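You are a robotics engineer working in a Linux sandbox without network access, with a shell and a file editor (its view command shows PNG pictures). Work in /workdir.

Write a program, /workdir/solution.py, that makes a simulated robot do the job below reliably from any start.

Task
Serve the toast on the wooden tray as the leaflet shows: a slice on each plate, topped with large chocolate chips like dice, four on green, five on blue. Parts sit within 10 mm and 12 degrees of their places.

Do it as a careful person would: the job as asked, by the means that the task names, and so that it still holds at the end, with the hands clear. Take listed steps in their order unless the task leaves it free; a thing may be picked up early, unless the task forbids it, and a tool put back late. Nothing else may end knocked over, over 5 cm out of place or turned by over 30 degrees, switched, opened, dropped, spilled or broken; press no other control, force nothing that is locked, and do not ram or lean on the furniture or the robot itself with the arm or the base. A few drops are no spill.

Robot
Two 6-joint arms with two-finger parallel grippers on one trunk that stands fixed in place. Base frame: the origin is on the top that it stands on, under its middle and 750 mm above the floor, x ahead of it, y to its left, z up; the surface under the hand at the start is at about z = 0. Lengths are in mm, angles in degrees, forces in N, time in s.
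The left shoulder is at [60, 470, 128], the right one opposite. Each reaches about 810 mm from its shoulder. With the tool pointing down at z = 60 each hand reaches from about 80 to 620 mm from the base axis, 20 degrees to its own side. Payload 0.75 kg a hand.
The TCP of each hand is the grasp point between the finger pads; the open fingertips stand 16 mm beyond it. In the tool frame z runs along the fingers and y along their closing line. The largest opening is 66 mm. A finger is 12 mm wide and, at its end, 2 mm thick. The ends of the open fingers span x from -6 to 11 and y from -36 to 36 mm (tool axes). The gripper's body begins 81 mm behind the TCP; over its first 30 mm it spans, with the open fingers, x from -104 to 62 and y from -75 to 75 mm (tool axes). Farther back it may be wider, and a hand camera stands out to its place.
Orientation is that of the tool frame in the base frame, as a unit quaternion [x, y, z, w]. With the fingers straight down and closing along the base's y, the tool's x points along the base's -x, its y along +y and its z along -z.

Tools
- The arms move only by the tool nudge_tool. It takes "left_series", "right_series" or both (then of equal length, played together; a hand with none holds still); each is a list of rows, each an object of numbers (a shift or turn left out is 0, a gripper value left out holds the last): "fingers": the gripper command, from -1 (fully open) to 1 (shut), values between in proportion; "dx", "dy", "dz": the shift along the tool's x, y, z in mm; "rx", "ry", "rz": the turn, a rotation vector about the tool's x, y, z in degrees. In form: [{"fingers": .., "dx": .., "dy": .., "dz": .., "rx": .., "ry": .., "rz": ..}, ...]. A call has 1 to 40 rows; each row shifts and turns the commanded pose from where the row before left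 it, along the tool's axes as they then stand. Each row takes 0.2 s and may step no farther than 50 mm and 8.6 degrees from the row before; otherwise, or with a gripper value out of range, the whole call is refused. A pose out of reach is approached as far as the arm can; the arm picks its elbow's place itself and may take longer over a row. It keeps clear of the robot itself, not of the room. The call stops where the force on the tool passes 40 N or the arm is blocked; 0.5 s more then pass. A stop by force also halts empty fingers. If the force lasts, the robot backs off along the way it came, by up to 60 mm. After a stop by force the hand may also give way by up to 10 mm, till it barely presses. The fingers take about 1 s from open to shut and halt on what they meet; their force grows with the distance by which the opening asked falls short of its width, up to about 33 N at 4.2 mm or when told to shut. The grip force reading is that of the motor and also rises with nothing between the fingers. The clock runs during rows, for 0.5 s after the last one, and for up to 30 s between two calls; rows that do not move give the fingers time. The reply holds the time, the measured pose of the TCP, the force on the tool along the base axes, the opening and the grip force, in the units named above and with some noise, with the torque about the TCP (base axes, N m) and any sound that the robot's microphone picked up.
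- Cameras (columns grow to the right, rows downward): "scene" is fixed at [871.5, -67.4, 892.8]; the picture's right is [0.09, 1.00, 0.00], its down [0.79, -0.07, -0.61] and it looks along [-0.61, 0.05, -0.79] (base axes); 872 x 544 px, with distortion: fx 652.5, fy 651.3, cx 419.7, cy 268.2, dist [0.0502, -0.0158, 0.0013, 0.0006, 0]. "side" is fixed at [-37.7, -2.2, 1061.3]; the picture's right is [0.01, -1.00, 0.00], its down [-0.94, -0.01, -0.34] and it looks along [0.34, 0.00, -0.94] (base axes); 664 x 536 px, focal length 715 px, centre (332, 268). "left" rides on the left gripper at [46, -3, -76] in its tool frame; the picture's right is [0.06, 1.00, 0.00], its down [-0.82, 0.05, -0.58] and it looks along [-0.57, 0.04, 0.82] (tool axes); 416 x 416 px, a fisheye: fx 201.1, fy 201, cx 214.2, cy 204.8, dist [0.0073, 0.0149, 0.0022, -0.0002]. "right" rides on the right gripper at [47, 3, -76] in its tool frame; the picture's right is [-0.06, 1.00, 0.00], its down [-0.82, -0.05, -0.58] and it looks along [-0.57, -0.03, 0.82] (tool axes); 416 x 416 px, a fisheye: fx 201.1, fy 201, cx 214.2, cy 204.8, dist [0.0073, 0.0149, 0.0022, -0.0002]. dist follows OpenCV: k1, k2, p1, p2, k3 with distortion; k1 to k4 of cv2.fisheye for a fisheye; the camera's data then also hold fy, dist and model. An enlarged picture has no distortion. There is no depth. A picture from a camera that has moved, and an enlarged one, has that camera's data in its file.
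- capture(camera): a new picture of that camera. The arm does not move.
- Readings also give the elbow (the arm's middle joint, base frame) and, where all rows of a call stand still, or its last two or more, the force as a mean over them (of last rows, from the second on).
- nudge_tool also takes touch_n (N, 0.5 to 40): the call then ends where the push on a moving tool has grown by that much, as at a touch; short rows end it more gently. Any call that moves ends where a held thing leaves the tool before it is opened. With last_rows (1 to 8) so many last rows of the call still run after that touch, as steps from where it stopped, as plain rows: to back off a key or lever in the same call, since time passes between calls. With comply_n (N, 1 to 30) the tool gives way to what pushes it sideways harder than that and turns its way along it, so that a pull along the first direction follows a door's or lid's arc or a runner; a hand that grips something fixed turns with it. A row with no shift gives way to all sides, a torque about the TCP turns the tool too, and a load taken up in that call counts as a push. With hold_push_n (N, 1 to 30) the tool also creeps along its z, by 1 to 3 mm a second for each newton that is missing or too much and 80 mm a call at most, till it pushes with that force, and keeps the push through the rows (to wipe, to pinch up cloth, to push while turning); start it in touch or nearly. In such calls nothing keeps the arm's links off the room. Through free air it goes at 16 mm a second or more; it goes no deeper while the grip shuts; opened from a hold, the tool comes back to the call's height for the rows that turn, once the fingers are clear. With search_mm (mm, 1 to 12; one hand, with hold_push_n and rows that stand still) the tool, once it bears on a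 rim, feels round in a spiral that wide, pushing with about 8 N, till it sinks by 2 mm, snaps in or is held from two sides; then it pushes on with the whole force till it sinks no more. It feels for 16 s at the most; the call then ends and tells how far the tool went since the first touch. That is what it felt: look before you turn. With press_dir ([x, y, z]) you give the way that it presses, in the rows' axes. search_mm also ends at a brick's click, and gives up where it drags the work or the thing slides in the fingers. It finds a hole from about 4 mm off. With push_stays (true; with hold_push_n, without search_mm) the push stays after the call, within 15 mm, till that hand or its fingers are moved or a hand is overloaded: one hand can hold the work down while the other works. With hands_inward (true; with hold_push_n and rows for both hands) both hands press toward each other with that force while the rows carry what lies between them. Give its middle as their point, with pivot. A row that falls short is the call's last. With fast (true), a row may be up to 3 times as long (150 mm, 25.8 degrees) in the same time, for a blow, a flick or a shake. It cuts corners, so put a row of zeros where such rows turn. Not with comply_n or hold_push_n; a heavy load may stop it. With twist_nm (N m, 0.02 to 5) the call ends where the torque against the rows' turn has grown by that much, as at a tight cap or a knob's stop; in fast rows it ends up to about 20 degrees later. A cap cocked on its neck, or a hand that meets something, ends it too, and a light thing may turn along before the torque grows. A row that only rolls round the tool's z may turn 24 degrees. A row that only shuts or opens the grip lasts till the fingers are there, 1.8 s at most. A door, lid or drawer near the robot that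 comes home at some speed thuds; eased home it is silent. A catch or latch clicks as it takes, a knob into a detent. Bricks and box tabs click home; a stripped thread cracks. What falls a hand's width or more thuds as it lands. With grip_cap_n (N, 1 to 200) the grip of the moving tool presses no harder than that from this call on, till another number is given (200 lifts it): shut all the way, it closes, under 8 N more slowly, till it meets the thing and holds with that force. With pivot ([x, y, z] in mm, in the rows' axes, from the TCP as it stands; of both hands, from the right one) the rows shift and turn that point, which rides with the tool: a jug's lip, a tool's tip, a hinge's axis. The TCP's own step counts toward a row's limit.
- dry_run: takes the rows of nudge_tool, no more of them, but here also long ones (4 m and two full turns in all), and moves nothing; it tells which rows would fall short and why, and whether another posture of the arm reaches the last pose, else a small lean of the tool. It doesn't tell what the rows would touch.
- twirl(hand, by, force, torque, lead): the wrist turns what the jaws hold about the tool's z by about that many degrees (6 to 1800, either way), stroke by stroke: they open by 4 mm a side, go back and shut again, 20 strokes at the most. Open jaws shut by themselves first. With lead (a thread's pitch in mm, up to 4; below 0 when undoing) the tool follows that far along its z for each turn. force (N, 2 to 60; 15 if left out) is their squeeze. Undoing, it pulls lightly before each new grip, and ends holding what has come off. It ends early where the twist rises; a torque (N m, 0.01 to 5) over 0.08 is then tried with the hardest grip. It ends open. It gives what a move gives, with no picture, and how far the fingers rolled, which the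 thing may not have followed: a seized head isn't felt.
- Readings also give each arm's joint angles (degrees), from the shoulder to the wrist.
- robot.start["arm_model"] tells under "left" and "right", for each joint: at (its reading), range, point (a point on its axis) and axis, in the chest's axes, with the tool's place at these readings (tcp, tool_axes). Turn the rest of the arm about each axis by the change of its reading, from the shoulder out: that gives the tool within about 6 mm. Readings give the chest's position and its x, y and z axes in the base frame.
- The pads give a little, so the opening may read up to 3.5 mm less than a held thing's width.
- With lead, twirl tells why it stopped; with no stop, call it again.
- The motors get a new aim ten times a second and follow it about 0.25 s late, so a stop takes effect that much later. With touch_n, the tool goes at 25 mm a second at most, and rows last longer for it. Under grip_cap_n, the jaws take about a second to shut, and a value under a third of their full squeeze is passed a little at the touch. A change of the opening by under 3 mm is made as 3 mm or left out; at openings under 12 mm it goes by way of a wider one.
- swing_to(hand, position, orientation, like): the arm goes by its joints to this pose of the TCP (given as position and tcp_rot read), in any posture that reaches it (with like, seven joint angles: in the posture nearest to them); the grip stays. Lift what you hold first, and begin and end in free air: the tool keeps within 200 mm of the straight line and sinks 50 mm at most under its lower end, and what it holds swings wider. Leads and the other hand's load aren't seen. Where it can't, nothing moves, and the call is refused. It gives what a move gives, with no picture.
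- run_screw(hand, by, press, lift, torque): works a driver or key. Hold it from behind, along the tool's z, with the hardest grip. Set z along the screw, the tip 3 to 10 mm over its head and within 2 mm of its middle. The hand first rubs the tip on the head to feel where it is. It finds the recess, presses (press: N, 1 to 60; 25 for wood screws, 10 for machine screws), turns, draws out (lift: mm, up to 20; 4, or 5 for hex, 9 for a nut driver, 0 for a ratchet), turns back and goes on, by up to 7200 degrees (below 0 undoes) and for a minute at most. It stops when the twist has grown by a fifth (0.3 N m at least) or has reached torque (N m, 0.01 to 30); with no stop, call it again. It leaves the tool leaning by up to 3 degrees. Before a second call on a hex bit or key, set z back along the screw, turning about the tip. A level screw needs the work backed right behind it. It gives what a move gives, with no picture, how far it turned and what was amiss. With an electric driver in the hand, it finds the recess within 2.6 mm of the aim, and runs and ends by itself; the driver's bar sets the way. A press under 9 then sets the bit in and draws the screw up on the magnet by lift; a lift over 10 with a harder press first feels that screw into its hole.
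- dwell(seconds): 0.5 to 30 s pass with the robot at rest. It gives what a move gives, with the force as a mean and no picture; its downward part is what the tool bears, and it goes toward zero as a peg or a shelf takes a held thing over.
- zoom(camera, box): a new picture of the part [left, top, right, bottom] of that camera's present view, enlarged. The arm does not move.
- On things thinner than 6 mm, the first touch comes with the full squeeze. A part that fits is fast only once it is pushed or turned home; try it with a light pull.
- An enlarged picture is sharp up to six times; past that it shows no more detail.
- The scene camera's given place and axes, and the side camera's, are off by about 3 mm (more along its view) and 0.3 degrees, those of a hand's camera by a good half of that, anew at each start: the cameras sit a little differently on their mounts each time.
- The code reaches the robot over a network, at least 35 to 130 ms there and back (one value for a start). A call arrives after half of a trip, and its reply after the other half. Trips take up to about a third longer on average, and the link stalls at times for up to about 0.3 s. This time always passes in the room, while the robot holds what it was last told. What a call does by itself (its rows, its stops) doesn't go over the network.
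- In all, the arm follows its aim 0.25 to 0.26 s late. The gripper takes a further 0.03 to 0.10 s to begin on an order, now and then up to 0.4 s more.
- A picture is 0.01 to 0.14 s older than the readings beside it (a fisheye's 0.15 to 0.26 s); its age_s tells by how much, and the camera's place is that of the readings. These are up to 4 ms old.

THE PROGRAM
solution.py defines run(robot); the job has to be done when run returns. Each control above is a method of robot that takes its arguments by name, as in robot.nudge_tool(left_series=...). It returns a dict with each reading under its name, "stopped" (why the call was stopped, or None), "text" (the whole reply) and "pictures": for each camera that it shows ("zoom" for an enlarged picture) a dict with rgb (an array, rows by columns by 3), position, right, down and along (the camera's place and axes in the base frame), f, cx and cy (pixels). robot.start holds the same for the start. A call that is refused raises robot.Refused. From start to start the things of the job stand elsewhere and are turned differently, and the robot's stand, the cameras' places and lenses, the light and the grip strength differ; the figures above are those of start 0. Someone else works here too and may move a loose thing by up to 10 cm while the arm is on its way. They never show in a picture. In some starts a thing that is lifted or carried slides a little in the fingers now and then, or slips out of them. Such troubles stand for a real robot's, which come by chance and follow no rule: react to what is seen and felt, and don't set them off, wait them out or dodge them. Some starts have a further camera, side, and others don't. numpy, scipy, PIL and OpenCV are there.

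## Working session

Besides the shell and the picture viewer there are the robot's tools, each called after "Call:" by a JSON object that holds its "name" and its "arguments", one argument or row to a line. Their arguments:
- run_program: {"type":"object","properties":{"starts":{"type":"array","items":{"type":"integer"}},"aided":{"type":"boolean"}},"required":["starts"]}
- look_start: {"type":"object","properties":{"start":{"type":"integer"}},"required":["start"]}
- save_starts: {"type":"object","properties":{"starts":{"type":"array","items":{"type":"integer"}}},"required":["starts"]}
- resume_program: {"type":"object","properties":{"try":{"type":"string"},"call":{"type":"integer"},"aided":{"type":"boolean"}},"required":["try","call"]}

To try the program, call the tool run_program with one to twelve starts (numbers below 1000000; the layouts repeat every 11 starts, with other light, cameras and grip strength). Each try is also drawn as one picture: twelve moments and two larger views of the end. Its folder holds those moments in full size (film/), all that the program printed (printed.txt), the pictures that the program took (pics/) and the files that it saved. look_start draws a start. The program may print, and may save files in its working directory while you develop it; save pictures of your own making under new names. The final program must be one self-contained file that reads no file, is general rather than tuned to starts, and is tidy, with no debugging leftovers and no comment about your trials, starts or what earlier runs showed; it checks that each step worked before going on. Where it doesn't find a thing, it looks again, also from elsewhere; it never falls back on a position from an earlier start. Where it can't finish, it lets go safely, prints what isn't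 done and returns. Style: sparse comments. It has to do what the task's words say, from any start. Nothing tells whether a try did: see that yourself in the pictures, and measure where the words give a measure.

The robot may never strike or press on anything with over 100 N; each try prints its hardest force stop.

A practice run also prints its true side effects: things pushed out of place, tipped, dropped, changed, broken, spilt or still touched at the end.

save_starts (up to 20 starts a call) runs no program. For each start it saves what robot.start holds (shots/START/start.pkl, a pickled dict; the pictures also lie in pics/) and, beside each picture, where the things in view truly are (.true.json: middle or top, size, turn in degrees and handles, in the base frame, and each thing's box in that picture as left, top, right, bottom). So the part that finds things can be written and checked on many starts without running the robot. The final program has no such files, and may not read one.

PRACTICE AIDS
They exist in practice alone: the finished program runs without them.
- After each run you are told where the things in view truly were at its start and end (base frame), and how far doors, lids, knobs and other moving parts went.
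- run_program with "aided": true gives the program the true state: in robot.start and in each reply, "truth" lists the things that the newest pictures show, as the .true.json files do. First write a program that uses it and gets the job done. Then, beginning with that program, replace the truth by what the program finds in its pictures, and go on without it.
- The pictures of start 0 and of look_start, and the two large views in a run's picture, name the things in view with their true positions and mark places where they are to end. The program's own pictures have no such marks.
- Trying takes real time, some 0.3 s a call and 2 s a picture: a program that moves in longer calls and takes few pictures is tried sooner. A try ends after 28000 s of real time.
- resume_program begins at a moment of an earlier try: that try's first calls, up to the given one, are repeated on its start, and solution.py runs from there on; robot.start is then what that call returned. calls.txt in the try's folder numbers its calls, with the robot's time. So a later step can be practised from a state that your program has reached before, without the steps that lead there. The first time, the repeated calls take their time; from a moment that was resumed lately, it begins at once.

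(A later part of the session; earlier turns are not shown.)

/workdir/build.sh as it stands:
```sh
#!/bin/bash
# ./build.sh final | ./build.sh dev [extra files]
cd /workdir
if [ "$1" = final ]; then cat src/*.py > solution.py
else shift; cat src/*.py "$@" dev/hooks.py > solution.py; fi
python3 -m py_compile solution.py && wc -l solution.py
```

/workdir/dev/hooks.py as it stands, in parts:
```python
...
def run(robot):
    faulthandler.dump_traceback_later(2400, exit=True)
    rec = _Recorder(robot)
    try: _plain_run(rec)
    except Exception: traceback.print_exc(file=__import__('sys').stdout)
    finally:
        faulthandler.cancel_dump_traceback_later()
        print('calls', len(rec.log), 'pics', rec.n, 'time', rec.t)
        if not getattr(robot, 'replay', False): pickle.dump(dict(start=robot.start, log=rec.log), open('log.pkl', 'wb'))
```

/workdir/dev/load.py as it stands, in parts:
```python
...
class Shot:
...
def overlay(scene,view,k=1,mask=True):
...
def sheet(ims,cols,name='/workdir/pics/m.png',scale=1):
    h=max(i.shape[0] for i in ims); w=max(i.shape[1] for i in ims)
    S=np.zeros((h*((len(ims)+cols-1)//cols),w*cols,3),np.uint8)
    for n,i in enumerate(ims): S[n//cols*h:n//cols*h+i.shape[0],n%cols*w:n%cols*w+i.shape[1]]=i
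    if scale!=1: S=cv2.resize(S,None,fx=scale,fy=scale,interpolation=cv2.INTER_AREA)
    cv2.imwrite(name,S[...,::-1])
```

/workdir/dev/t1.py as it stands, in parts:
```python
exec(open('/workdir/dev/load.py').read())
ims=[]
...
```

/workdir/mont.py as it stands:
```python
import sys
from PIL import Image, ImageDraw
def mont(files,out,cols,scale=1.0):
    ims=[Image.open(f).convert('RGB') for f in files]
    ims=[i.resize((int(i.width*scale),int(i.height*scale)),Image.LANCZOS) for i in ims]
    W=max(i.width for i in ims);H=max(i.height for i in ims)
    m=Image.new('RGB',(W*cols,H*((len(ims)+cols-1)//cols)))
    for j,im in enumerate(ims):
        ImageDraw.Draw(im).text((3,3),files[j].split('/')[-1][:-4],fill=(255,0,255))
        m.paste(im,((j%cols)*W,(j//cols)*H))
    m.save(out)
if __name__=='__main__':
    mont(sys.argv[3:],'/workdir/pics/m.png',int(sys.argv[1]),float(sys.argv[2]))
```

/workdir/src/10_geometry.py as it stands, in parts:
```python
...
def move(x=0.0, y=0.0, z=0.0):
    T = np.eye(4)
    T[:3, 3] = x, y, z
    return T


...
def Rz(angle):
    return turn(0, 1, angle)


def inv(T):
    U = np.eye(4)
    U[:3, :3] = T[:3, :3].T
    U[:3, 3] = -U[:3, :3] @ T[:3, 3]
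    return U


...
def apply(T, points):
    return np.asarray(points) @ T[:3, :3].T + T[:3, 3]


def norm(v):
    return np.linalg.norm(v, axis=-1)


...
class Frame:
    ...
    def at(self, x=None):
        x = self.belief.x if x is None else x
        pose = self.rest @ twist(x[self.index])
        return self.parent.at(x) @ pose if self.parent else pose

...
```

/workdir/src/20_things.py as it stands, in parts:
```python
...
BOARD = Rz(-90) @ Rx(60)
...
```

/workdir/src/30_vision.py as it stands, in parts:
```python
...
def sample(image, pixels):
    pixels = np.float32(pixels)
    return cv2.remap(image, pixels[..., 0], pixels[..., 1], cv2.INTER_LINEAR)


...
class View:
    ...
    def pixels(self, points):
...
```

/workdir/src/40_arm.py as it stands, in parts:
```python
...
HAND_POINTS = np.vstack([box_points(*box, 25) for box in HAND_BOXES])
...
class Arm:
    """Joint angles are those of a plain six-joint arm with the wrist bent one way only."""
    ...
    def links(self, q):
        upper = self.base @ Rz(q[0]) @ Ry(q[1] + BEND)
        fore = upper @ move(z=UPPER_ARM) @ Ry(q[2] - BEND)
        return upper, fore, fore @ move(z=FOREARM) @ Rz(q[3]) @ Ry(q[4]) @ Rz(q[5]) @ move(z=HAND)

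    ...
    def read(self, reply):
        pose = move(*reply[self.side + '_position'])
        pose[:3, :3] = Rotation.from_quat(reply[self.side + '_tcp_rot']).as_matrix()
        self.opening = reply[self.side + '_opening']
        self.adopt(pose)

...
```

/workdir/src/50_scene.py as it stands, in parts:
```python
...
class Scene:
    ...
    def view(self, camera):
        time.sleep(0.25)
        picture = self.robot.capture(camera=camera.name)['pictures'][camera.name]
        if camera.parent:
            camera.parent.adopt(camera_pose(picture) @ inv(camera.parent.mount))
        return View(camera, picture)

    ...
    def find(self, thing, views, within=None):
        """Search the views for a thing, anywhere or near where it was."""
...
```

```bash
cd /workdir && head -c 1500 runs/010_start1/printed.txt; echo; head -c 3300 runs/010_start5/printed.txt; ls runs/010_start1/pics | grep png | tr '\n' ' '; python3 mont.py 4 0.5 $(ls runs/010_start1/pics/*zoom*.png runs/010_start5/pics/*zoom*.png)
```

```text
[34 p22 54s]  tray [276.3  11.5   8.3] yaw 84 tilt 0 | true [281.0, 12.0, 9.0] yaw 83.0 tilt 0 z [0.0, 17.0]
[34 p22 54s]  dish [ 529.4 -251.1   15.7] yaw 0 tilt 0
[34 p22 54s]  green plate [153.1 304.6   9. ] yaw 0 tilt 0 | true [158.0, 305.0, 10.0] yaw 86.0 tilt 0 z [0.0, 19.0]
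[34 p22 54s]  blue plate [ 145.3 -308.6    9.5] yaw -0 tilt 0 | true [148.0, -307.0, 10.0] yaw -19.0 tilt 0 z [0.0, 19.0]
[34 p22 54s]  leaflet [ 15.2 479.1 106.6] yaw -15 tilt 0 | true [569.0, 142.0, 133.0] yaw -92.0 tilt 0 z [0.0, 265.0]
[34 p22 54s]  rack [372.6 326.9  28.1] yaw -4 tilt 0 | true [377.0, 327.0, 28.0] yaw -94.0 tilt 0 z [0.0, 55.0]
[((np.float64(17.01066665685846), 10), (np.float64(4.349362198979264), 230), 90), ((np.float64(17.067708783603393), 10), (np.float64(6.812735419713917), 140), -90)]
{'tray': None, 'dish': None, 'green plate': True, 'blue plate': None, 'rack': True}
[38 p23 70s]  green plate [152.  305.1   9. ] yaw 0 tilt 0 | true [158.0, 305.0, 10.0] yaw 86.0 tilt 0 z [0.0, 19.0]
{'tray': None, 'dish': None, 'green plate': True, 'blue plate': None, 'rack': True} innov [ 0.6 -0.3 -1.6 -0.4 -0.   0.1]
[41 p24 74s]  green plate [152.  304.9   9. ] yaw -0 tilt 0 | true [158.0, 305.0, 10.0] yaw 86.0 tilt 0 z [0.0, 19.0]
err [ 0.6  1.1 -3.3 -0.1 -0.2 -0.1] [ 1.4  0.4  2.   2.  -2.  -1.3] 18.2
[52 p25 83s] at grip green plate [152.1 305.    9.1] yaw -0 tilt 0 | true [158.0, 305.0, 10.0] yaw 86.0 tilt 0 z [0.0, 19.0]
err [ 1.2  1.7 -3.9 -0.2 -0.4  0.2]
opening 3.0
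{'tray': None, 
[34 p22 54s]  tray [269.2   8.7   8.1] yaw 165 tilt 0 | true [269.0, 9.0, 9.0] yaw -15.0 tilt 0 z [0.0, 17.0]
[34 p22 54s]  dish [ 440.7 -389.1   15.6] yaw 0 tilt 0 | true [439.0, -389.0, 16.0] yaw -90.0 tilt 0 z [0.0, 31.0]
[34 p22 54s]  blue plate [ 167.6 -262.1    9.5] yaw -0 tilt 0 | true [166.0, -261.0, 10.0] yaw 12.0 tilt 0 z [0.0, 19.0]
[34 p22 54s]  green plate [179.  287.2   9.6] yaw -0 tilt 0 | true [179.0, 287.0, 10.0] yaw -48.0 tilt 0 z [0.0, 19.0]
[34 p22 54s]  leaflet [654.1 -13.8 106.6] yaw 3 tilt 0
[34 p22 54s]  rack [439.5 264.   27.7] yaw 164 tilt 0 | true [438.0, 263.0, 28.0] yaw -106.0 tilt 0 z [0.0, 55.0]
[((np.float64(17.88808428052721), 230), (np.float64(4.626702730475998), 210), 90), ((np.float64(17.90451326119421), 240), (np.float64(10.84505685802138), 60), -90)]
{'tray': True, 'dish': None, 'blue plate': None, 'green plate': True, 'rack': None}
[37 p23 64s]  green plate [179.2 289.2   9.5] yaw -0 tilt 0 | true [179.0, 287.0, 10.0] yaw -48.0 tilt 0 z [0.0, 19.0]
{'tray': True, 'dish': None, 'blue plate': None, 'green plate': True, 'rack': None} innov [-0.6 -0.5 -0.4 -0.4 -0.1  0. ]
[40 p24 68s]  green plate [179.2 289.3   9.5] yaw -0 tilt 0 | true [179.0, 287.0, 10.0] yaw -48.0 tilt 0 z [0.0, 19.0]
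err [-0.2  0.2  0.8 -0.  -0.  -0.2] [-0.4  0.1 -0.1 -0.1  0.2 -0.2] 17.9
[45 p25 73s] at grip green plate [179.  289.    9.5] yaw -0 tilt 0 | true [179.0, 287.0, 10.0] yaw -48.0 tilt 0 z [0.0, 19.0]
err [-0.   1.1  1.4 -0.3  0.1 -0.3]
opening 4.4
{'tray': None, 'dish': None, 'blue plate': True, 'green plate': True, 'rack': None}
[48 p27 74s] shut green plate [183.7 299.3   7.6] yaw -0 tilt 5 | true [179.0, 288.0, 10.0] yaw -48.0 tilt 0 z [0.0, 19.0]
{'tray': None, 'dish': None, 'blue plate': True, 'green plate': None, 'rack': None} 3.1
[51 p29 77s] lifted green plate [185.4 298.2  22.7] yaw -1 tilt 5 | true [181.0, 287.0, 15.0] yaw -48.0 tilt 8 z [-7.0, 37.0]
{'tray': None, 'dish': None, 'blue plate': True, 'green plate': True, 'rack': None} 2.9
[53 p30 79s] lifted green plate [181.2 287.7  25.7] yaw -1 tilt 11 | true [181.0, 288.0, 26.0] yaw -48.0 tilt 12 z [-4.0, 55.0]
{'tray': True, 'dish': None, 'blue plate': True, 'green plate': True, 'rack': None} 2.9
[55 p31 82s] lifted green plate [177.4 285.5  59.7] yaw -1 tilt 11 | true [180.0, 288.0, 61.0] yaw -48.0 tilt 12 z [31.0, 91.0]
in hand [-0.7  2.5 -4.9 10.6 -0.9  0.5]
{'tray': True, 'dish': None, 'blue plate': True, 'green plate': True, 'rack': None} 2.9
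[58 p33 90s] over green plate [347.6  -9.2  55.5] yaw -15 tilt 12 | true [348.0, -8.0, 57.0] yaw -62.0 tilt 13 z [26.0, 89.0]
in hand [-0.   2.5 -3.4 11.  -0.8  0.4]
{'tray': None, 'dish': None, 'blue plate': True, 'green plate': True, 'rack': None} 3.9
[61 p34 95s] down green plate [348.5 -10.6  15.6] yaw -15 tilt 1 | true [347.0, -11.0, 16.0] yaw -63.0 tilt 2 z [3.0, 28.0]
err [-1.  -2.9 -3.   0.4 -0.3  0.3] [-0.1  0.3  0.1  0.2  0.1  0.4] [1.1, -0.1, 3.6]
{'tray': True, 'dish': None, 'blue plate': True, 'green plate': True, 'rack': None}
[66 p36 103s] placed green plate [346.8 -10.7  13.5] yaw 165 tilt 0 | true [347.0, -11.0, 15.0] yaw -63.0 tilt 0 z [5.0, 24.0]
[66 p36 103s]  tray [269.3  10.2   8. ] yaw 165 tilt 0 | true [269.0, 9.0, 9.0] yaw -15.0 tilt 0 z [0.0, 17.0]
off [ 0.8  0.9  0.7  0.5 -0.1 -0. ]
[((np.fl000_left.png 000_right.png 000_scene.png 000_side.png 001_left.png 002_right.png 008_scene.png 009_side.png 010_left.png 011_right.png 015_scene.png 016_side.png 017_left.png 018_right.png 022_scene.png 023_side.png 024_left.png 025_right.png 029_scene.png 030_side.png 031_left.png 032_right.png 036_scene.png 037_side.png 038_left.png 039_right.png 045_left.png 049_left.png 061_left.png 062_zoom.png 065_left.png 066_zoom.png 068_left.png 070_left.png 
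```

View /workdir/pics/m.png

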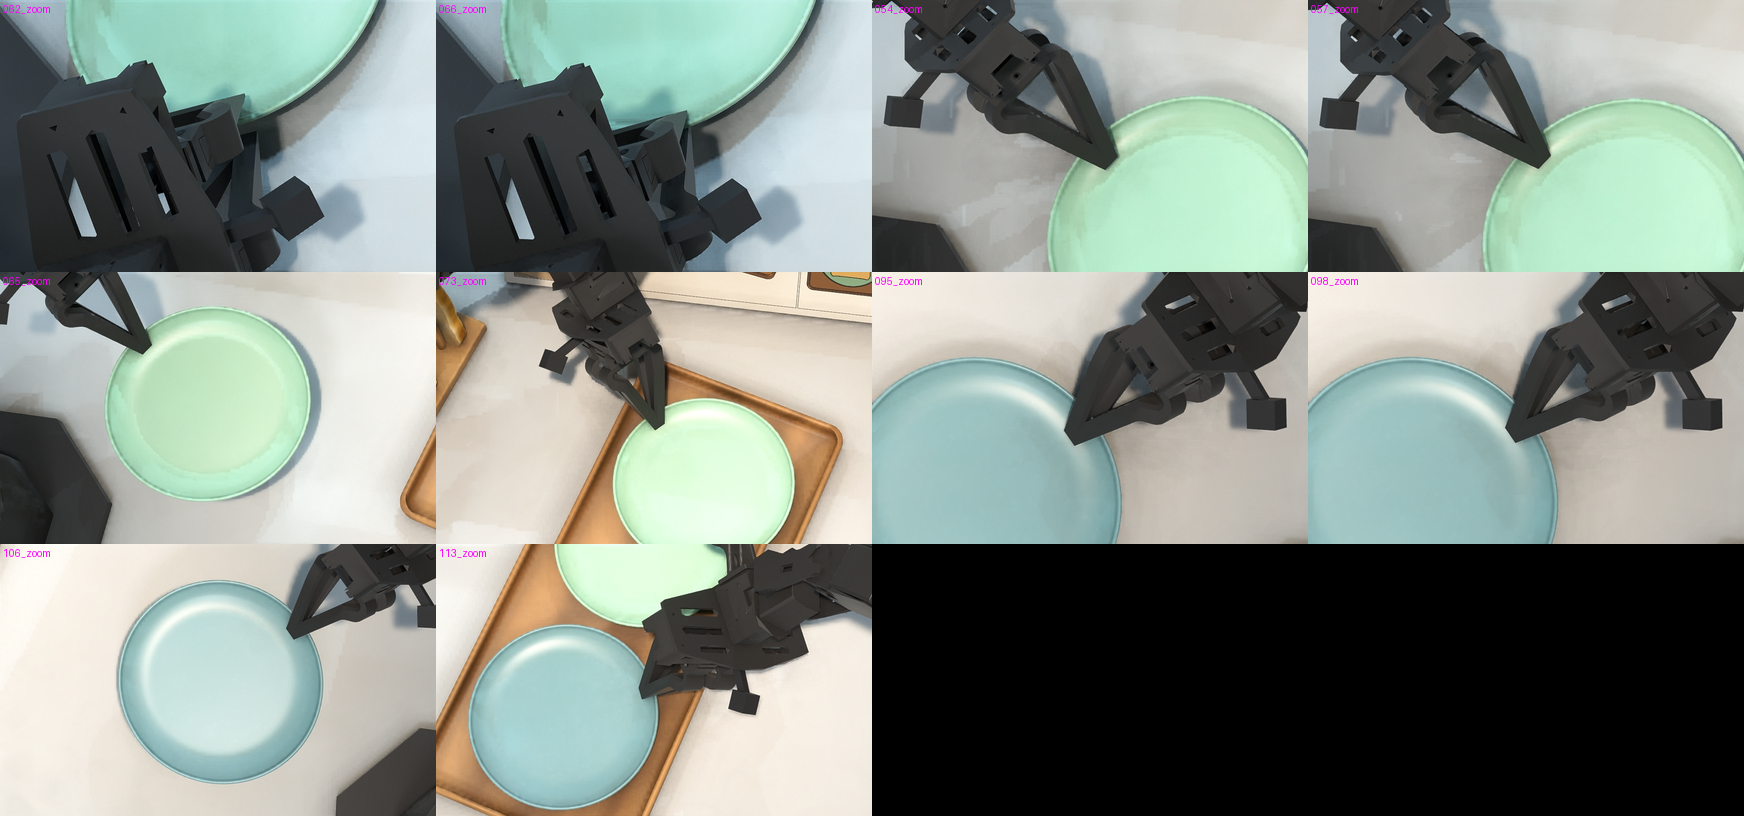

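```bash
cd /workdir && cat > dev/replay.py <<'E'
"""python3 dev/replay.py RUN [x-file] : re-run the program on a run's recorded replies"""
exec(open('/workdir/dev/load.py').read())
class Replay:
    replay=True
    class Refused(Exception): pass
    def __init__(s,d):
        L=pickle.load(open(f'{d}/log.pkl','rb')); s.start=L['start']; s.log=L['log']; s.i=0
        s.files=sorted((f for f in glob.glob(f'{d}/pics/*.png') if '/000_' not in f),key=lambda f:int(f.split('/')[-1].split('_')[0])); k=0
        for name,kw,r in s.log:
            if isinstance(r,dict) and r['pictures']: r['file']=s.files[k] if k<len(s.files) else None; k+=1; r['pic']=k
    def __getattr__(s,name):
        def call(**kw):
            pic=name in('capture','zoom')
            if pic:
                while s.i<len(s.log) and s.log[s.i][0] not in('capture','zoom'):
                    if isinstance(s.log[s.i][2],dict):
                        for a in JOB[0].arms: a.read(s.log[s.i][2])
                    s.i+=1
            if s.i>=len(s.log): raise SystemExit('log ends')
            n,k,r=s.log[s.i]
            if not pic and n in('capture','zoom'): return dict(s.lastmove,stopped=None)
            s.i+=1
            if isinstance(r,tuple): raise s.Refused(*r)
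            if pic:
                if k['camera']!=kw['camera']: raise SystemExit(f'diverged at {s.i}')
                r=dict(r,pictures={c:dict(p,rgb=cv2.imread(r['file'])[...,::-1]) for c,p in r['pictures'].items()})
            else: s.lastmove=r
            return r
        return call
JOB=[]; IMS={}
_i=Scene.__init__
def _init(s,r): JOB.append(s); _i(s,r)
Scene.__init__=_init
_v=Scene.view; _last=[]
def flush(s):
    for n,v in _last:
        if not WANT or n in WANT: im=overlay(s,v); cv2.putText(im,str(n),(4,16),0,.55,(255,255,0),2); IMS[n]=im
    _last.clear()
def _view(s,c):
    v=_v(s,c); _last.append((s.robot.n,v)); return v
Scene.view=_view
_s=Arm.send
def _send(a,*p,**k): flush(JOB[0]); return _s(a,*p,**k)
Arm.send=_send
def parse(a): return [n for p in a.split(',') for n in (range(int(p.split('-')[0]),int(p.split('-')[-1])+1))]
if __name__=='__main__':
    WANT=parse(sys.argv[2])
    for f in sys.argv[3:]+['/workdir/dev/hooks.py']: exec(compile(open(f).read(),f,'exec'))
    try: run(Replay('/workdir/runs/'+sys.argv[1]))
    except SystemExit as e: print(e)
    flush(JOB[0]); ims=[cv2.resize(i,(416,260),interpolation=cv2.INTER_AREA) if i.shape[1]>416 and any(j.shape[1]==416 for j in IMS.values()) and len(IMS)>4 else i for i in IMS.values()]
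    if ims: sheet(ims,4 if max(i.shape[1] for i in ims)==416 else 2)
E
cat > dev/calls.py <<'E'
import pickle,sys
L=pickle.load(open(f'/workdir/runs/{sys.argv[1]}/log.pkl','rb'))['log']
a,b=map(int,sys.argv[2].split('-'))
for i in range(a,min(b,len(L))+1):
    n,k,r=L[i-1]
    if n in('capture','zoom') or not isinstance(r,dict): print(i,n,k.get('camera')); continue
    h=k.get('hand') or ('left' if 'left_series' in k else 'right'); rows=k.get(h+'_series',[])
    print(i,h,len(rows),[round(x['fingers'],2) for x in rows if 'fingers' in x],r['time_s'],r[h+'_position'],'F',r[h+'_wrist_force'],'op',r[h+'_opening'],r[h+'_gripper_force'],[round(q) for q in r[h+'_joint angles']],r['stopped'] or '')
    if len(sys.argv)>3: print('   ',r['text'][-300:])
E
python3 dev/calls.py 010_start1 40-61; python3 dev/calls.py 010_start1 61-61 t;python3 dev/calls.py 010_start1 50-50 t;  python3 dev/replay.py 010_start1 5,6,9,10,13,14,23-26,29,30 dev/x1.py | tail -3
```

```text
Traceback (most recent call last):
  File "/workdir/dev/calls.py", line 2, in <module>
    L=pickle.load(open(f'/workdir/runs/{sys.argv[1]}/log.pkl','rb'))['log']
                  ~~~~^^^^^^^^^^^^^^^^^^^^^^^^^^^^^^^^^^^^^^^^^^^^^
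FileNotFoundError: [Errno 2] No such file or directory: '/workdir/runs/010_start1/log.pkl'
Traceback (most recent call last):
  File "/workdir/dev/calls.py", line 2, in <module>
    L=pickle.load(open(f'/workdir/runs/{sys.argv[1]}/log.pkl','rb'))['log']
                  ~~~~^^^^^^^^^^^^^^^^^^^^^^^^^^^^^^^^^^^^^^^^^^^^^
FileNotFoundError: [Errno 2] No such file or directory: '/workdir/runs/010_start1/log.pkl'
Traceback (most recent call last):
  File "/workdir/dev/calls.py", line 2, in <module>
    L=pickle.load(open(f'/workdir/runs/{sys.argv[1]}/log.pkl','rb'))['log']
                  ~~~~^^^^^^^^^^^^^^^^^^^^^^^^^^^^^^^^^^^^^^^^^^^^^
FileNotFoundError: [Errno 2] No such file or directory: '/workdir/runs/010_start1/log.pkl'
Traceback (most recent call last):
  File "/workdir/dev/replay.py", line 49, in <module>
    try: run(Replay('/workdir/runs/'+sys.argv[1]))
             ~~~~~~^^^^^^^^^^^^^^^^^^^^^^^^^^^^^^
  File "/workdir/dev/replay.py", line 7, in __init__
    L=pickle.load(open(f'{d}/log.pkl','rb')); s.start=L['start']; s.log=L['log']; s.i=0
                  ~~~~^^^^^^^^^^^^^^^^^^^^^
FileNotFoundError: [Errno 2] No such file or directory: '/workdir/runs/010_start1/log.pkl'
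```

View /workdir/pics/m.png

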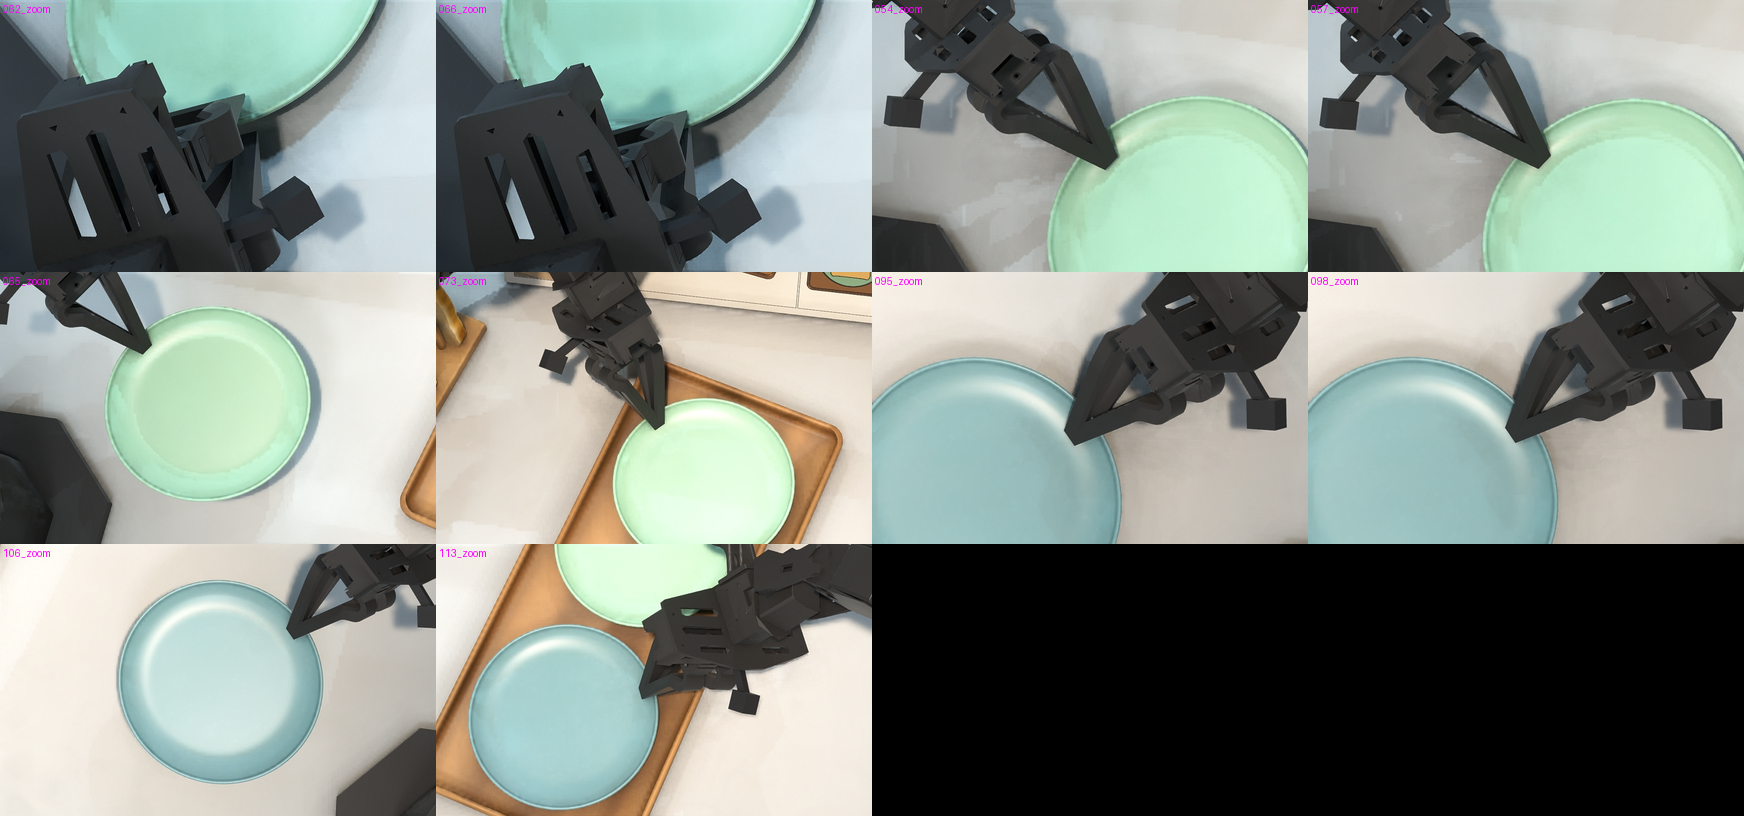

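```bash
cd /workdir && ls runs/010_start1 runs/009_start16; sed -n 48,72p runs/010_start1/calls.txt | cut -c1-260
```

```text
runs/009_start16:
calls.txt
film.png
log.pkl
printed.txt
solution.py

runs/010_start1:
calls.txt
film
film.png
pics
printed.txt
solution.py
48 80.8 s nudge_tool
49 81.6 s nudge_tool
50 82.3 s nudge_tool
51 83.3 s nudge_tool
52 83.6 s capture
53 83.8 s zoom
54 85.2 s nudge_tool
55 85.5 s capture
56 85.7 s zoom
57 87.3 s nudge_tool
58 87.6 s capture
59 89.3 s nudge_tool
60 89.7 s capture
61 92.1 s nudge_tool
```

```bash
cd /workdir && sed -i "s/if not getattr(robot, 'replay', False): pickle.dump(dict(start=robot.start, log=rec.log), open('log.pkl', 'wb'))/if 'JOB' not in globals():\n            with open('log.pkl', 'wb') as f: pickle.dump(dict(start=robot.start, log=rec.log), f)/" dev/hooks.py && ./build.sh dev dev/x1.py
```

```text
1110 solution.py
```

Call:
{"name": "run_program", "arguments": {
  "starts": [1],
  "aided": true
}}

```text
start 1: the program ran to its end; ended at 88 s after 60 calls; force stops 0; side effects: dt green is still touched; picture: runs/011_start1/film.png
truly, at the start (base frame, mm): wooden tray middle [281.0, 12.0, 9.0], turned 83.0 degrees; green plate middle [158.0, 305.0, 10.0], turned 86.0 degrees; toast slice middle [351.0, 328.0, 67.0], turned -94.0 degrees; large chocolate chip middle [567.0, -281.0, 10.0], turned -52.0 degrees; large chocolate chip middle [578.0, -242.0, 10.0], turned -5.0 degrees; large chocolate chip middle [553.0, -209.0, 10.0], turned 42.0 degrees; large chocolate chip middle [512.0, -208.0, 10.0], turned 89.0 degrees; blue plate middle [148.0, -307.0, 10.0], turned -19.0 degrees; toast slice middle [403.0, 325.0, 67.0], turned -94.0 degrees; large chocolate chip middle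 [486.0, -239.0, 10.0], turned 136.0 degrees; large chocolate chip middle [494.0, -279.0, 10.0], turned -177.0 degrees; large chocolate chip middle [530.0, -298.0, 10.0], turned -130.0 degrees; large chocolate chip middle [548.0, -251.0, 10.0], turned -83.0 degrees; large chocolate chip middle [514.0, -251.0, 10.0], turned -36.0 degrees; leaflet middle [569.0, 142.0, 133.0], turned -92.0 degrees; wooden toast stand middle [377.0, 327.0, 28.0], turned -94.0 degrees
truly, at the end (base frame, mm): wooden tray middle [281.0, 12.0, 9.0], turned 83.0 degrees; green plate middle [157.0, 305.0, 69.0], turned 88.0 degrees; toast slice middle [351.0, 328.0, 67.0], turned -94.0 degrees; large chocolate chip middle [567.0, -281.0, 10.0], turned -52.0 degrees; large chocolate chip middle [578.0, -242.0, 10.0], turned -5.0 degrees; large chocolate chip middle [553.0, -209.0, 10.0], turned 42.0 degrees; large chocolate chip middle [512.0, -208.0, 10.0], turned 89.0 degrees; blue plate middle [148.0, -307.0, 10.0], turned -19.0 degrees; toast slice middle [403.0, 325.0, 67.0], turned -94.0 degrees; large chocolate chip middle [486.0, -239.0, 10.0], turned 136.0 degrees; large chocolate chip middle [494.0, -279.0, 10.0], turned -177.0 degrees; large chocolate chip middle [530.0, -298.0, 10.0], turned -130.0 degrees; large chocolate chip middle [548.0, -251.0, 10.0], turned -83.0 degrees; large chocolate chip middle [514.0, -251.0, 10.0], turned -36.0 degrees; wooden toast stand middle [377.0, 327.0, 28.0], turned -94.0 degrees; wide yellow dish middle [531.0, -251.0, 16.0], turned -52.0 degrees
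22 52s]  blue plate [ 145.3 -308.5    9.5] yaw -0 tilt 0 | true [148.0, -307.0, 10.0] yaw -19.0 tilt 0 z [0.0, 19.0]
[34 p22 52s]  leaflet [ 18.6 497.5 106.6] yaw -6 tilt 0 | true [569.0, 142.0, 133.0] yaw -92.0 tilt 0 z [0.0, 265.0]
[34 p22 52s]  rack [372.7 326.9  28. ] yaw -4 tilt 0 | true [377.0, 327.0, 28.0] yaw -94.0 tilt 0 z [0.0, 55.0]
[((np.float64(17.00189661619413), 10), (np.float64(4.41363646784059), 230), 90), ((np.float64(17.059554184295735), 10), (np.float64(6.812735419713977), 140), -90)]
{'tray': None, 'dish': None, 'green plate': True, 'blue plate': None, 'rack': True}
[38 p23 68s]  green plate [152.1 305.2   9. ] yaw 0 tilt 0 | true [158.0, 305.0, 10.0] yaw 86.0 tilt 0 z [0.0, 19.0]
{'tray': None, 'dish': None, 'green plate': True, 'blue plate': None, 'rack': True} innov [ 0.7 -0.4 -1.6 -0.4 -0.1  0.1]
[41 p24 72s]  green plate [152.1 305.2   9. ] yaw -0 tilt 0 | true [158.0, 305.0, 10.0] yaw 86.0 tilt 0 z [0.0, 19.0]
err [ 0.3 -0.4 -4.  -0.2  0.4  0.1] [ 2.   2.   1.1  1.7 -2.  -1.7] 18.2
[49 p25 79s] at grip green plate [152.2 305.2   9.1] yaw -0 tilt 0 | true [158.0, 305.0, 10.0] yaw 86.0 tilt 0 z [0.0, 19.0]
err [ 0.8  0.1 -4.7 -0.3  0.2  0.3]
opening 3.0
{'tray': None, 'dish': None, 'green plate': True, 'blue plate': None, 'rack': True}
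[52 p27 81s] shut green plate [150.6 305.7   9.4] yaw 0 tilt 2 | true [158.0, 306.0, 10.0] yaw 87.0 tilt 0 z [0.0, 19.0]
{'tray': None, 'dish': None, 'green plate': True, 'blue plate': None, 'rack': True} 2.3
[55 p29 83s] lifted green plate [149.5 304.6  16. ] yaw 0 tilt 6 | true [156.0, 305.0, 16.0] yaw 87.0 tilt 8 z [-6.0, 39.0]
{'tray': None, 'dish': None, 'green plate': True, 'blue plate': None, 'rack': True} 2.3
[57 p30 85s] lifted green plate [149.4 304.9  33.4] yaw 0 tilt 7 | true [157.0, 305.0, 33.0] yaw 87.0 tilt 8 z [10.0, 55.0]
{'tray': True, 'dish': None, 'green plate': True, 'blue plate': None, 'rack': True} 2.3
[59 p31 88s] lifted green plate [149.8 304.4  68.7] yaw 1 tilt 7 | true [157.0, 305.0, 69.0] yaw 88.0 tilt 8 z [47.0, 90.0]
in hand [ 2.5  0.8 -4.5  7.9 -0.4  1.3]
Traceback (most recent call last):
  File "solution.py", line 1104, in run
    try: _plain_run(rec)
         ~~~~~~~~~~^^^^^
  File "solution.py", line 1052, in run
    job.go(arm, move(z=65) @ goal() @ G2)
    ~~~~~~^^^^^^^^^^^^^^^^^^^^^^^^^^^^^^^
  File "solution.py", line 976, in go
    raise Trouble(f'the {arm.side} arm has no clear way')
<run_path>.Trouble: the left arm has no clear way
calls 60 pics 32 time 87.5
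```

```bash
cd /workdir; R=011_start1; python3 dev/calls.py $R 40-61; python3 dev/calls.py $R 61-61 t;python3 dev/calls.py $R 50-50 t;  python3 dev/replay.py $R 5,6,9,10,13,14,23-26,29,30 dev/x1.py | tail -3
```

```text
40 left 2 [] 71.7 [56.9, 294.9, 33.7] F [-0.3, -1.2, 1.6] op 18.2 0.0 [124, 2, 0, 142, -30, 72, -116] 
41 capture left
42 left 2 [] 73.1 [60.5, 295.2, 29.4] F [-1.0, 0.8, 1.8] op 18.2 0.0 [123, 4, 0, 143, -31, 71, -116] 
43 left 3 [] 74.3 [69.0, 297.3, 21.5] F [-1.5, -1.1, 0.9] op 18.2 0.2 [122, 4, 0, 145, -32, 68, -115] 
44 left 2 [] 75.1 [70.6, 296.9, 20.2] F [-1.5, -0.1, 0.9] op 18.2 0.0 [122, 4, 0, 145, -33, 68, -114] 
45 left 2 [] 75.8 [70.7, 296.9, 20.2] F [-1.1, -0.4, 1.0] op 18.2 0.2 [122, 4, 0, 145, -33, 68, -114] 
46 left 2 [] 76.8 [70.7, 296.9, 20.2] F [-0.9, -0.6, 1.8] op 18.2 0.0 [122, 4, 0, 145, -33, 68, -114] 
47 left 2 [] 77.8 [70.7, 296.9, 20.2] F [0.1, 0.6, 2.3] op 18.2 0.2 [122, 4, 0, 145, -33, 68, -114] 
48 left 2 [] 78.8 [70.7, 296.9, 20.2] F [0.5, -0.9, 1.2] op 18.2 0.0 [122, 4, 0, 145, -33, 68, -114] 
49 capture left
50 zoom scene
51 left 2 [1.0] 80.6 [71.7, 296.8, 19.6] F [-1.4, -1.0, 4.7] op 3.0 30.7 [122, 5, 0, 145, -33, 68, -114] 
52 capture left
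53 zoom scene
54 left 5 [] 82.7 [71.9, 295.5, 36.0] F [-0.6, -0.2, -2.3] op 2.3 31.2 [122, 2, 0, 144, -33, 71, -116] 
55 capture left
56 left 5 [] 84.7 [72.4, 295.4, 52.2] F [0.2, -0.6, -3.5] op 2.3 31.0 [122, -2, 0, 143, -32, 75, -119] 
57 capture left
58 left 9 [] 87.5 [71.6, 294.2, 87.6] F [0.4, 0.7, -2.4] op 2.3 31.9 [122, -7, 0, 140, -31, 83, -124] 
59 capture left
60 zoom scene
50 zoom scene
    raise Trouble(f'the {arm.side} arm has no clear way')
Trouble: the left arm has no clear way
calls 60 pics 32 time 87.5
```

View /workdir/pics/m.png

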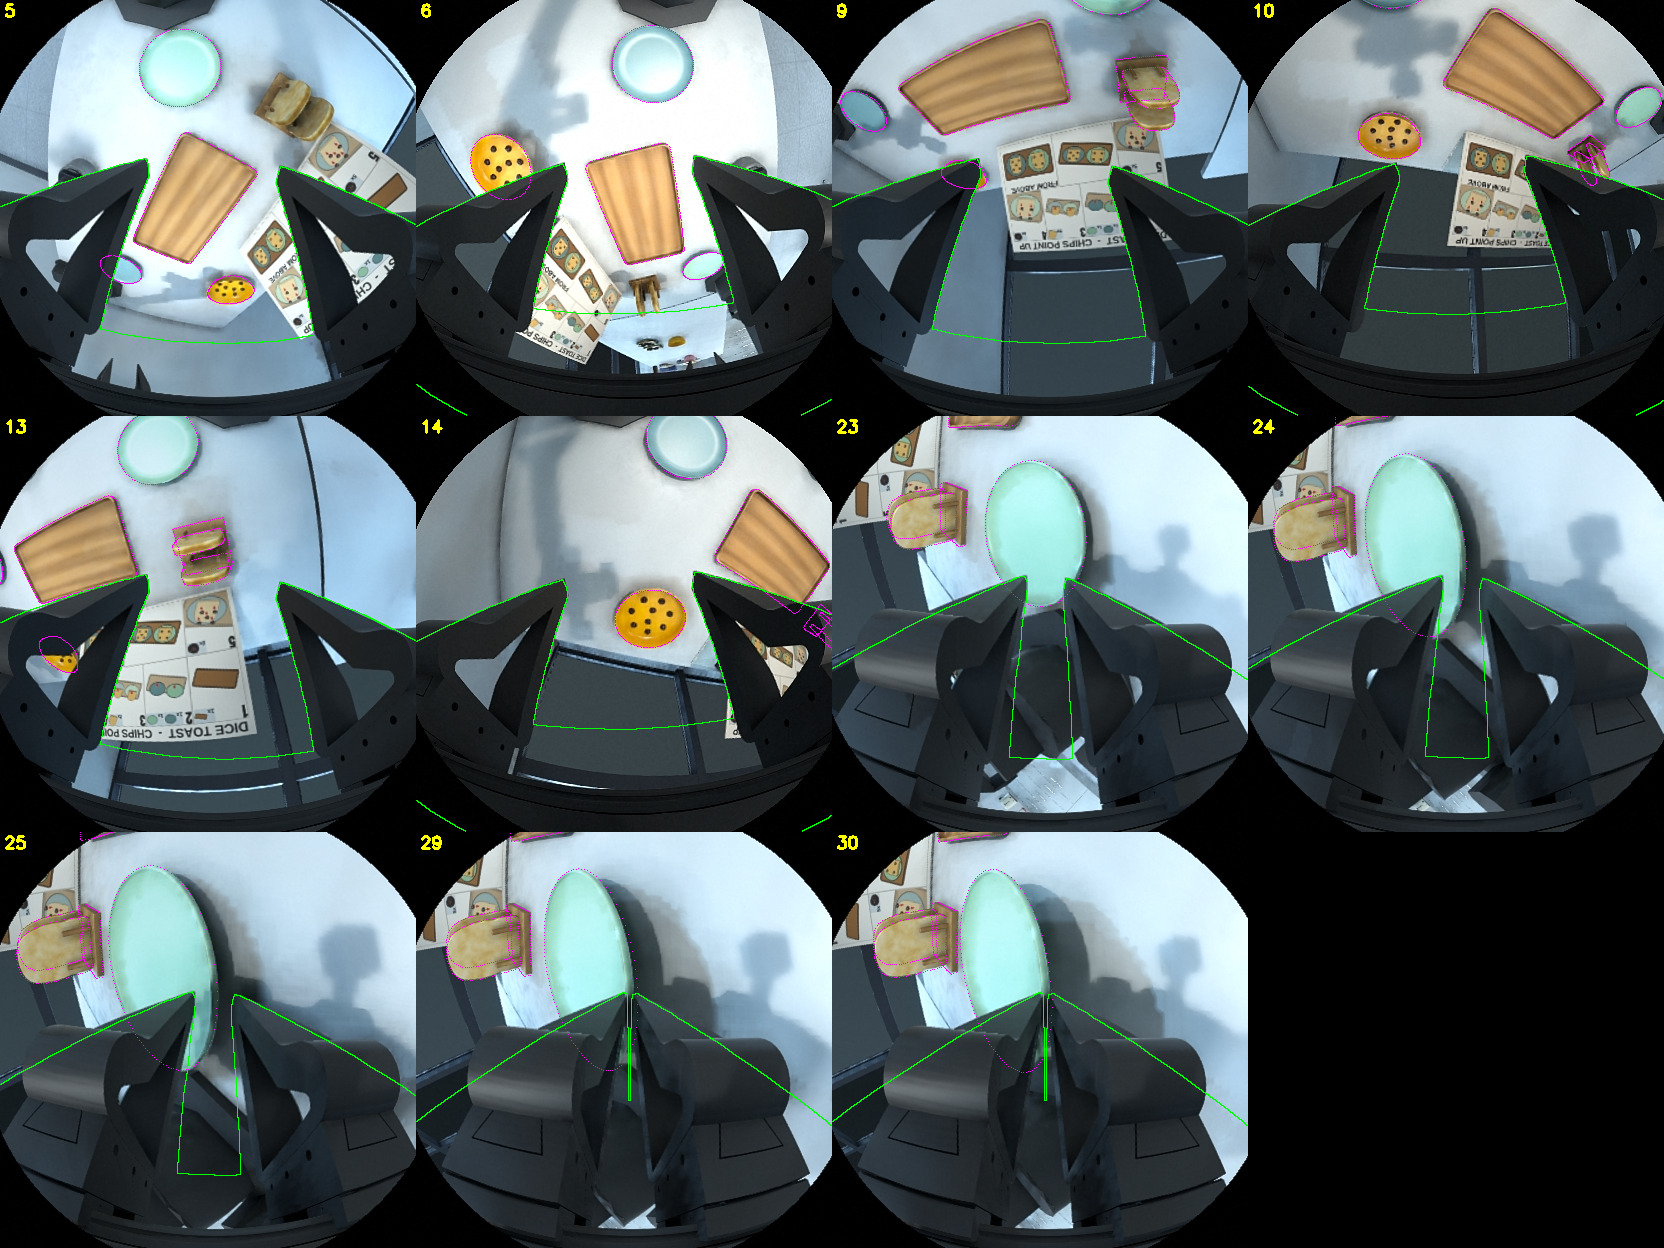

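```bash
cd /workdir && R=011_start1; python3 - <<'E'
import pickle
L=pickle.load(open('runs/011_start1/log.pkl','rb'))['log']
print(L[47][2]['text'][:400]); print([k for k in L[47][2]])
E
cat > dev/t4.py <<'E'
exec(open('/workdir/dev/load.py').read())
sc=Scene(Shot(1)); a=sc.left
q=np.array([-122,4,145,33,68,114.]); U,F,T=a.links(q)
P=apply(T,HAND_POINTS); d=norm(P[:,:2]-[60,470]); print(T[:3,3],d.min(),P[d.argmin()])
ims=[]
for s,(x,y,yaw) in {0:(473,85,-1),12:(473,145,-2),8:(476,28,0),13:(538,-11,0),16:(520,-16,1),3:(545,60,0)}.items():
    sc=Scene(Shot(s)); views=[sc.view(c) for c in sc.fixed+[a.camera for a in sc.arms]]
    for t in sc.things[:4]: sc.find(t,views)
    v=views[2]; P=np.stack(np.meshgrid(np.arange(-230,230,1.),np.arange(320,-20,-1.),[0]),-1).reshape(-1,3)
    px=v.pixels(apply(inv(v.camera.at())@move(x,y)@Rz(yaw)@BOARD,P)).reshape(340,460,2)
    ims+=[sample(v.lens['rgb'],px),np.uint8(np.clip(sample(v.warm,px)*500+50,0,255))[...,None].repeat(3,2)]
sheet(ims,4)
E
python3 dev/t4.py
```

```text
time_s: 78.8
left_position: [70.7, 296.9, 20.2]
left_tcp_rot: [0.716, -0.592, 0.233, -0.288]
left_wrist_force: [0.5, -0.9, 1.2]
left_ft_torque: [0.05, -0.06, 0.03]
left_opening: 18.2
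left_gripper_force: 0.0
left_joint angles: [121.8, 4.3, 0.0, 144.9, -32.9, 67.5, -114.5]
left_elbow: [16.8, 401.0, 423.1]
right_position: [308.0, -445.0, 298.7]
right_tcp_rot: [0.02, 0.999, -0.031, 0.013]
right_wrist_
['stopped', 'text', 'time_s', 'left_position', 'left_tcp_rot', 'left_wrist_force', 'left_ft_torque', 'left_opening', 'left_gripper_force', 'left_joint angles', 'left_elbow', 'right_position', 'right_tcp_rot', 'right_wrist_force', 'right_ft_torque', 'right_opening', 'right_gripper_force', 'right_joint angles', 'right_elbow', "left joints allow a turn about the tool's z of", 'chest position', 'chest axes', 'head pan, tilt', 'truth', 'pictures']
[ 71.  297.2  21.8] 105.89261317959054 [ -6.8 387.9 115.1]
```

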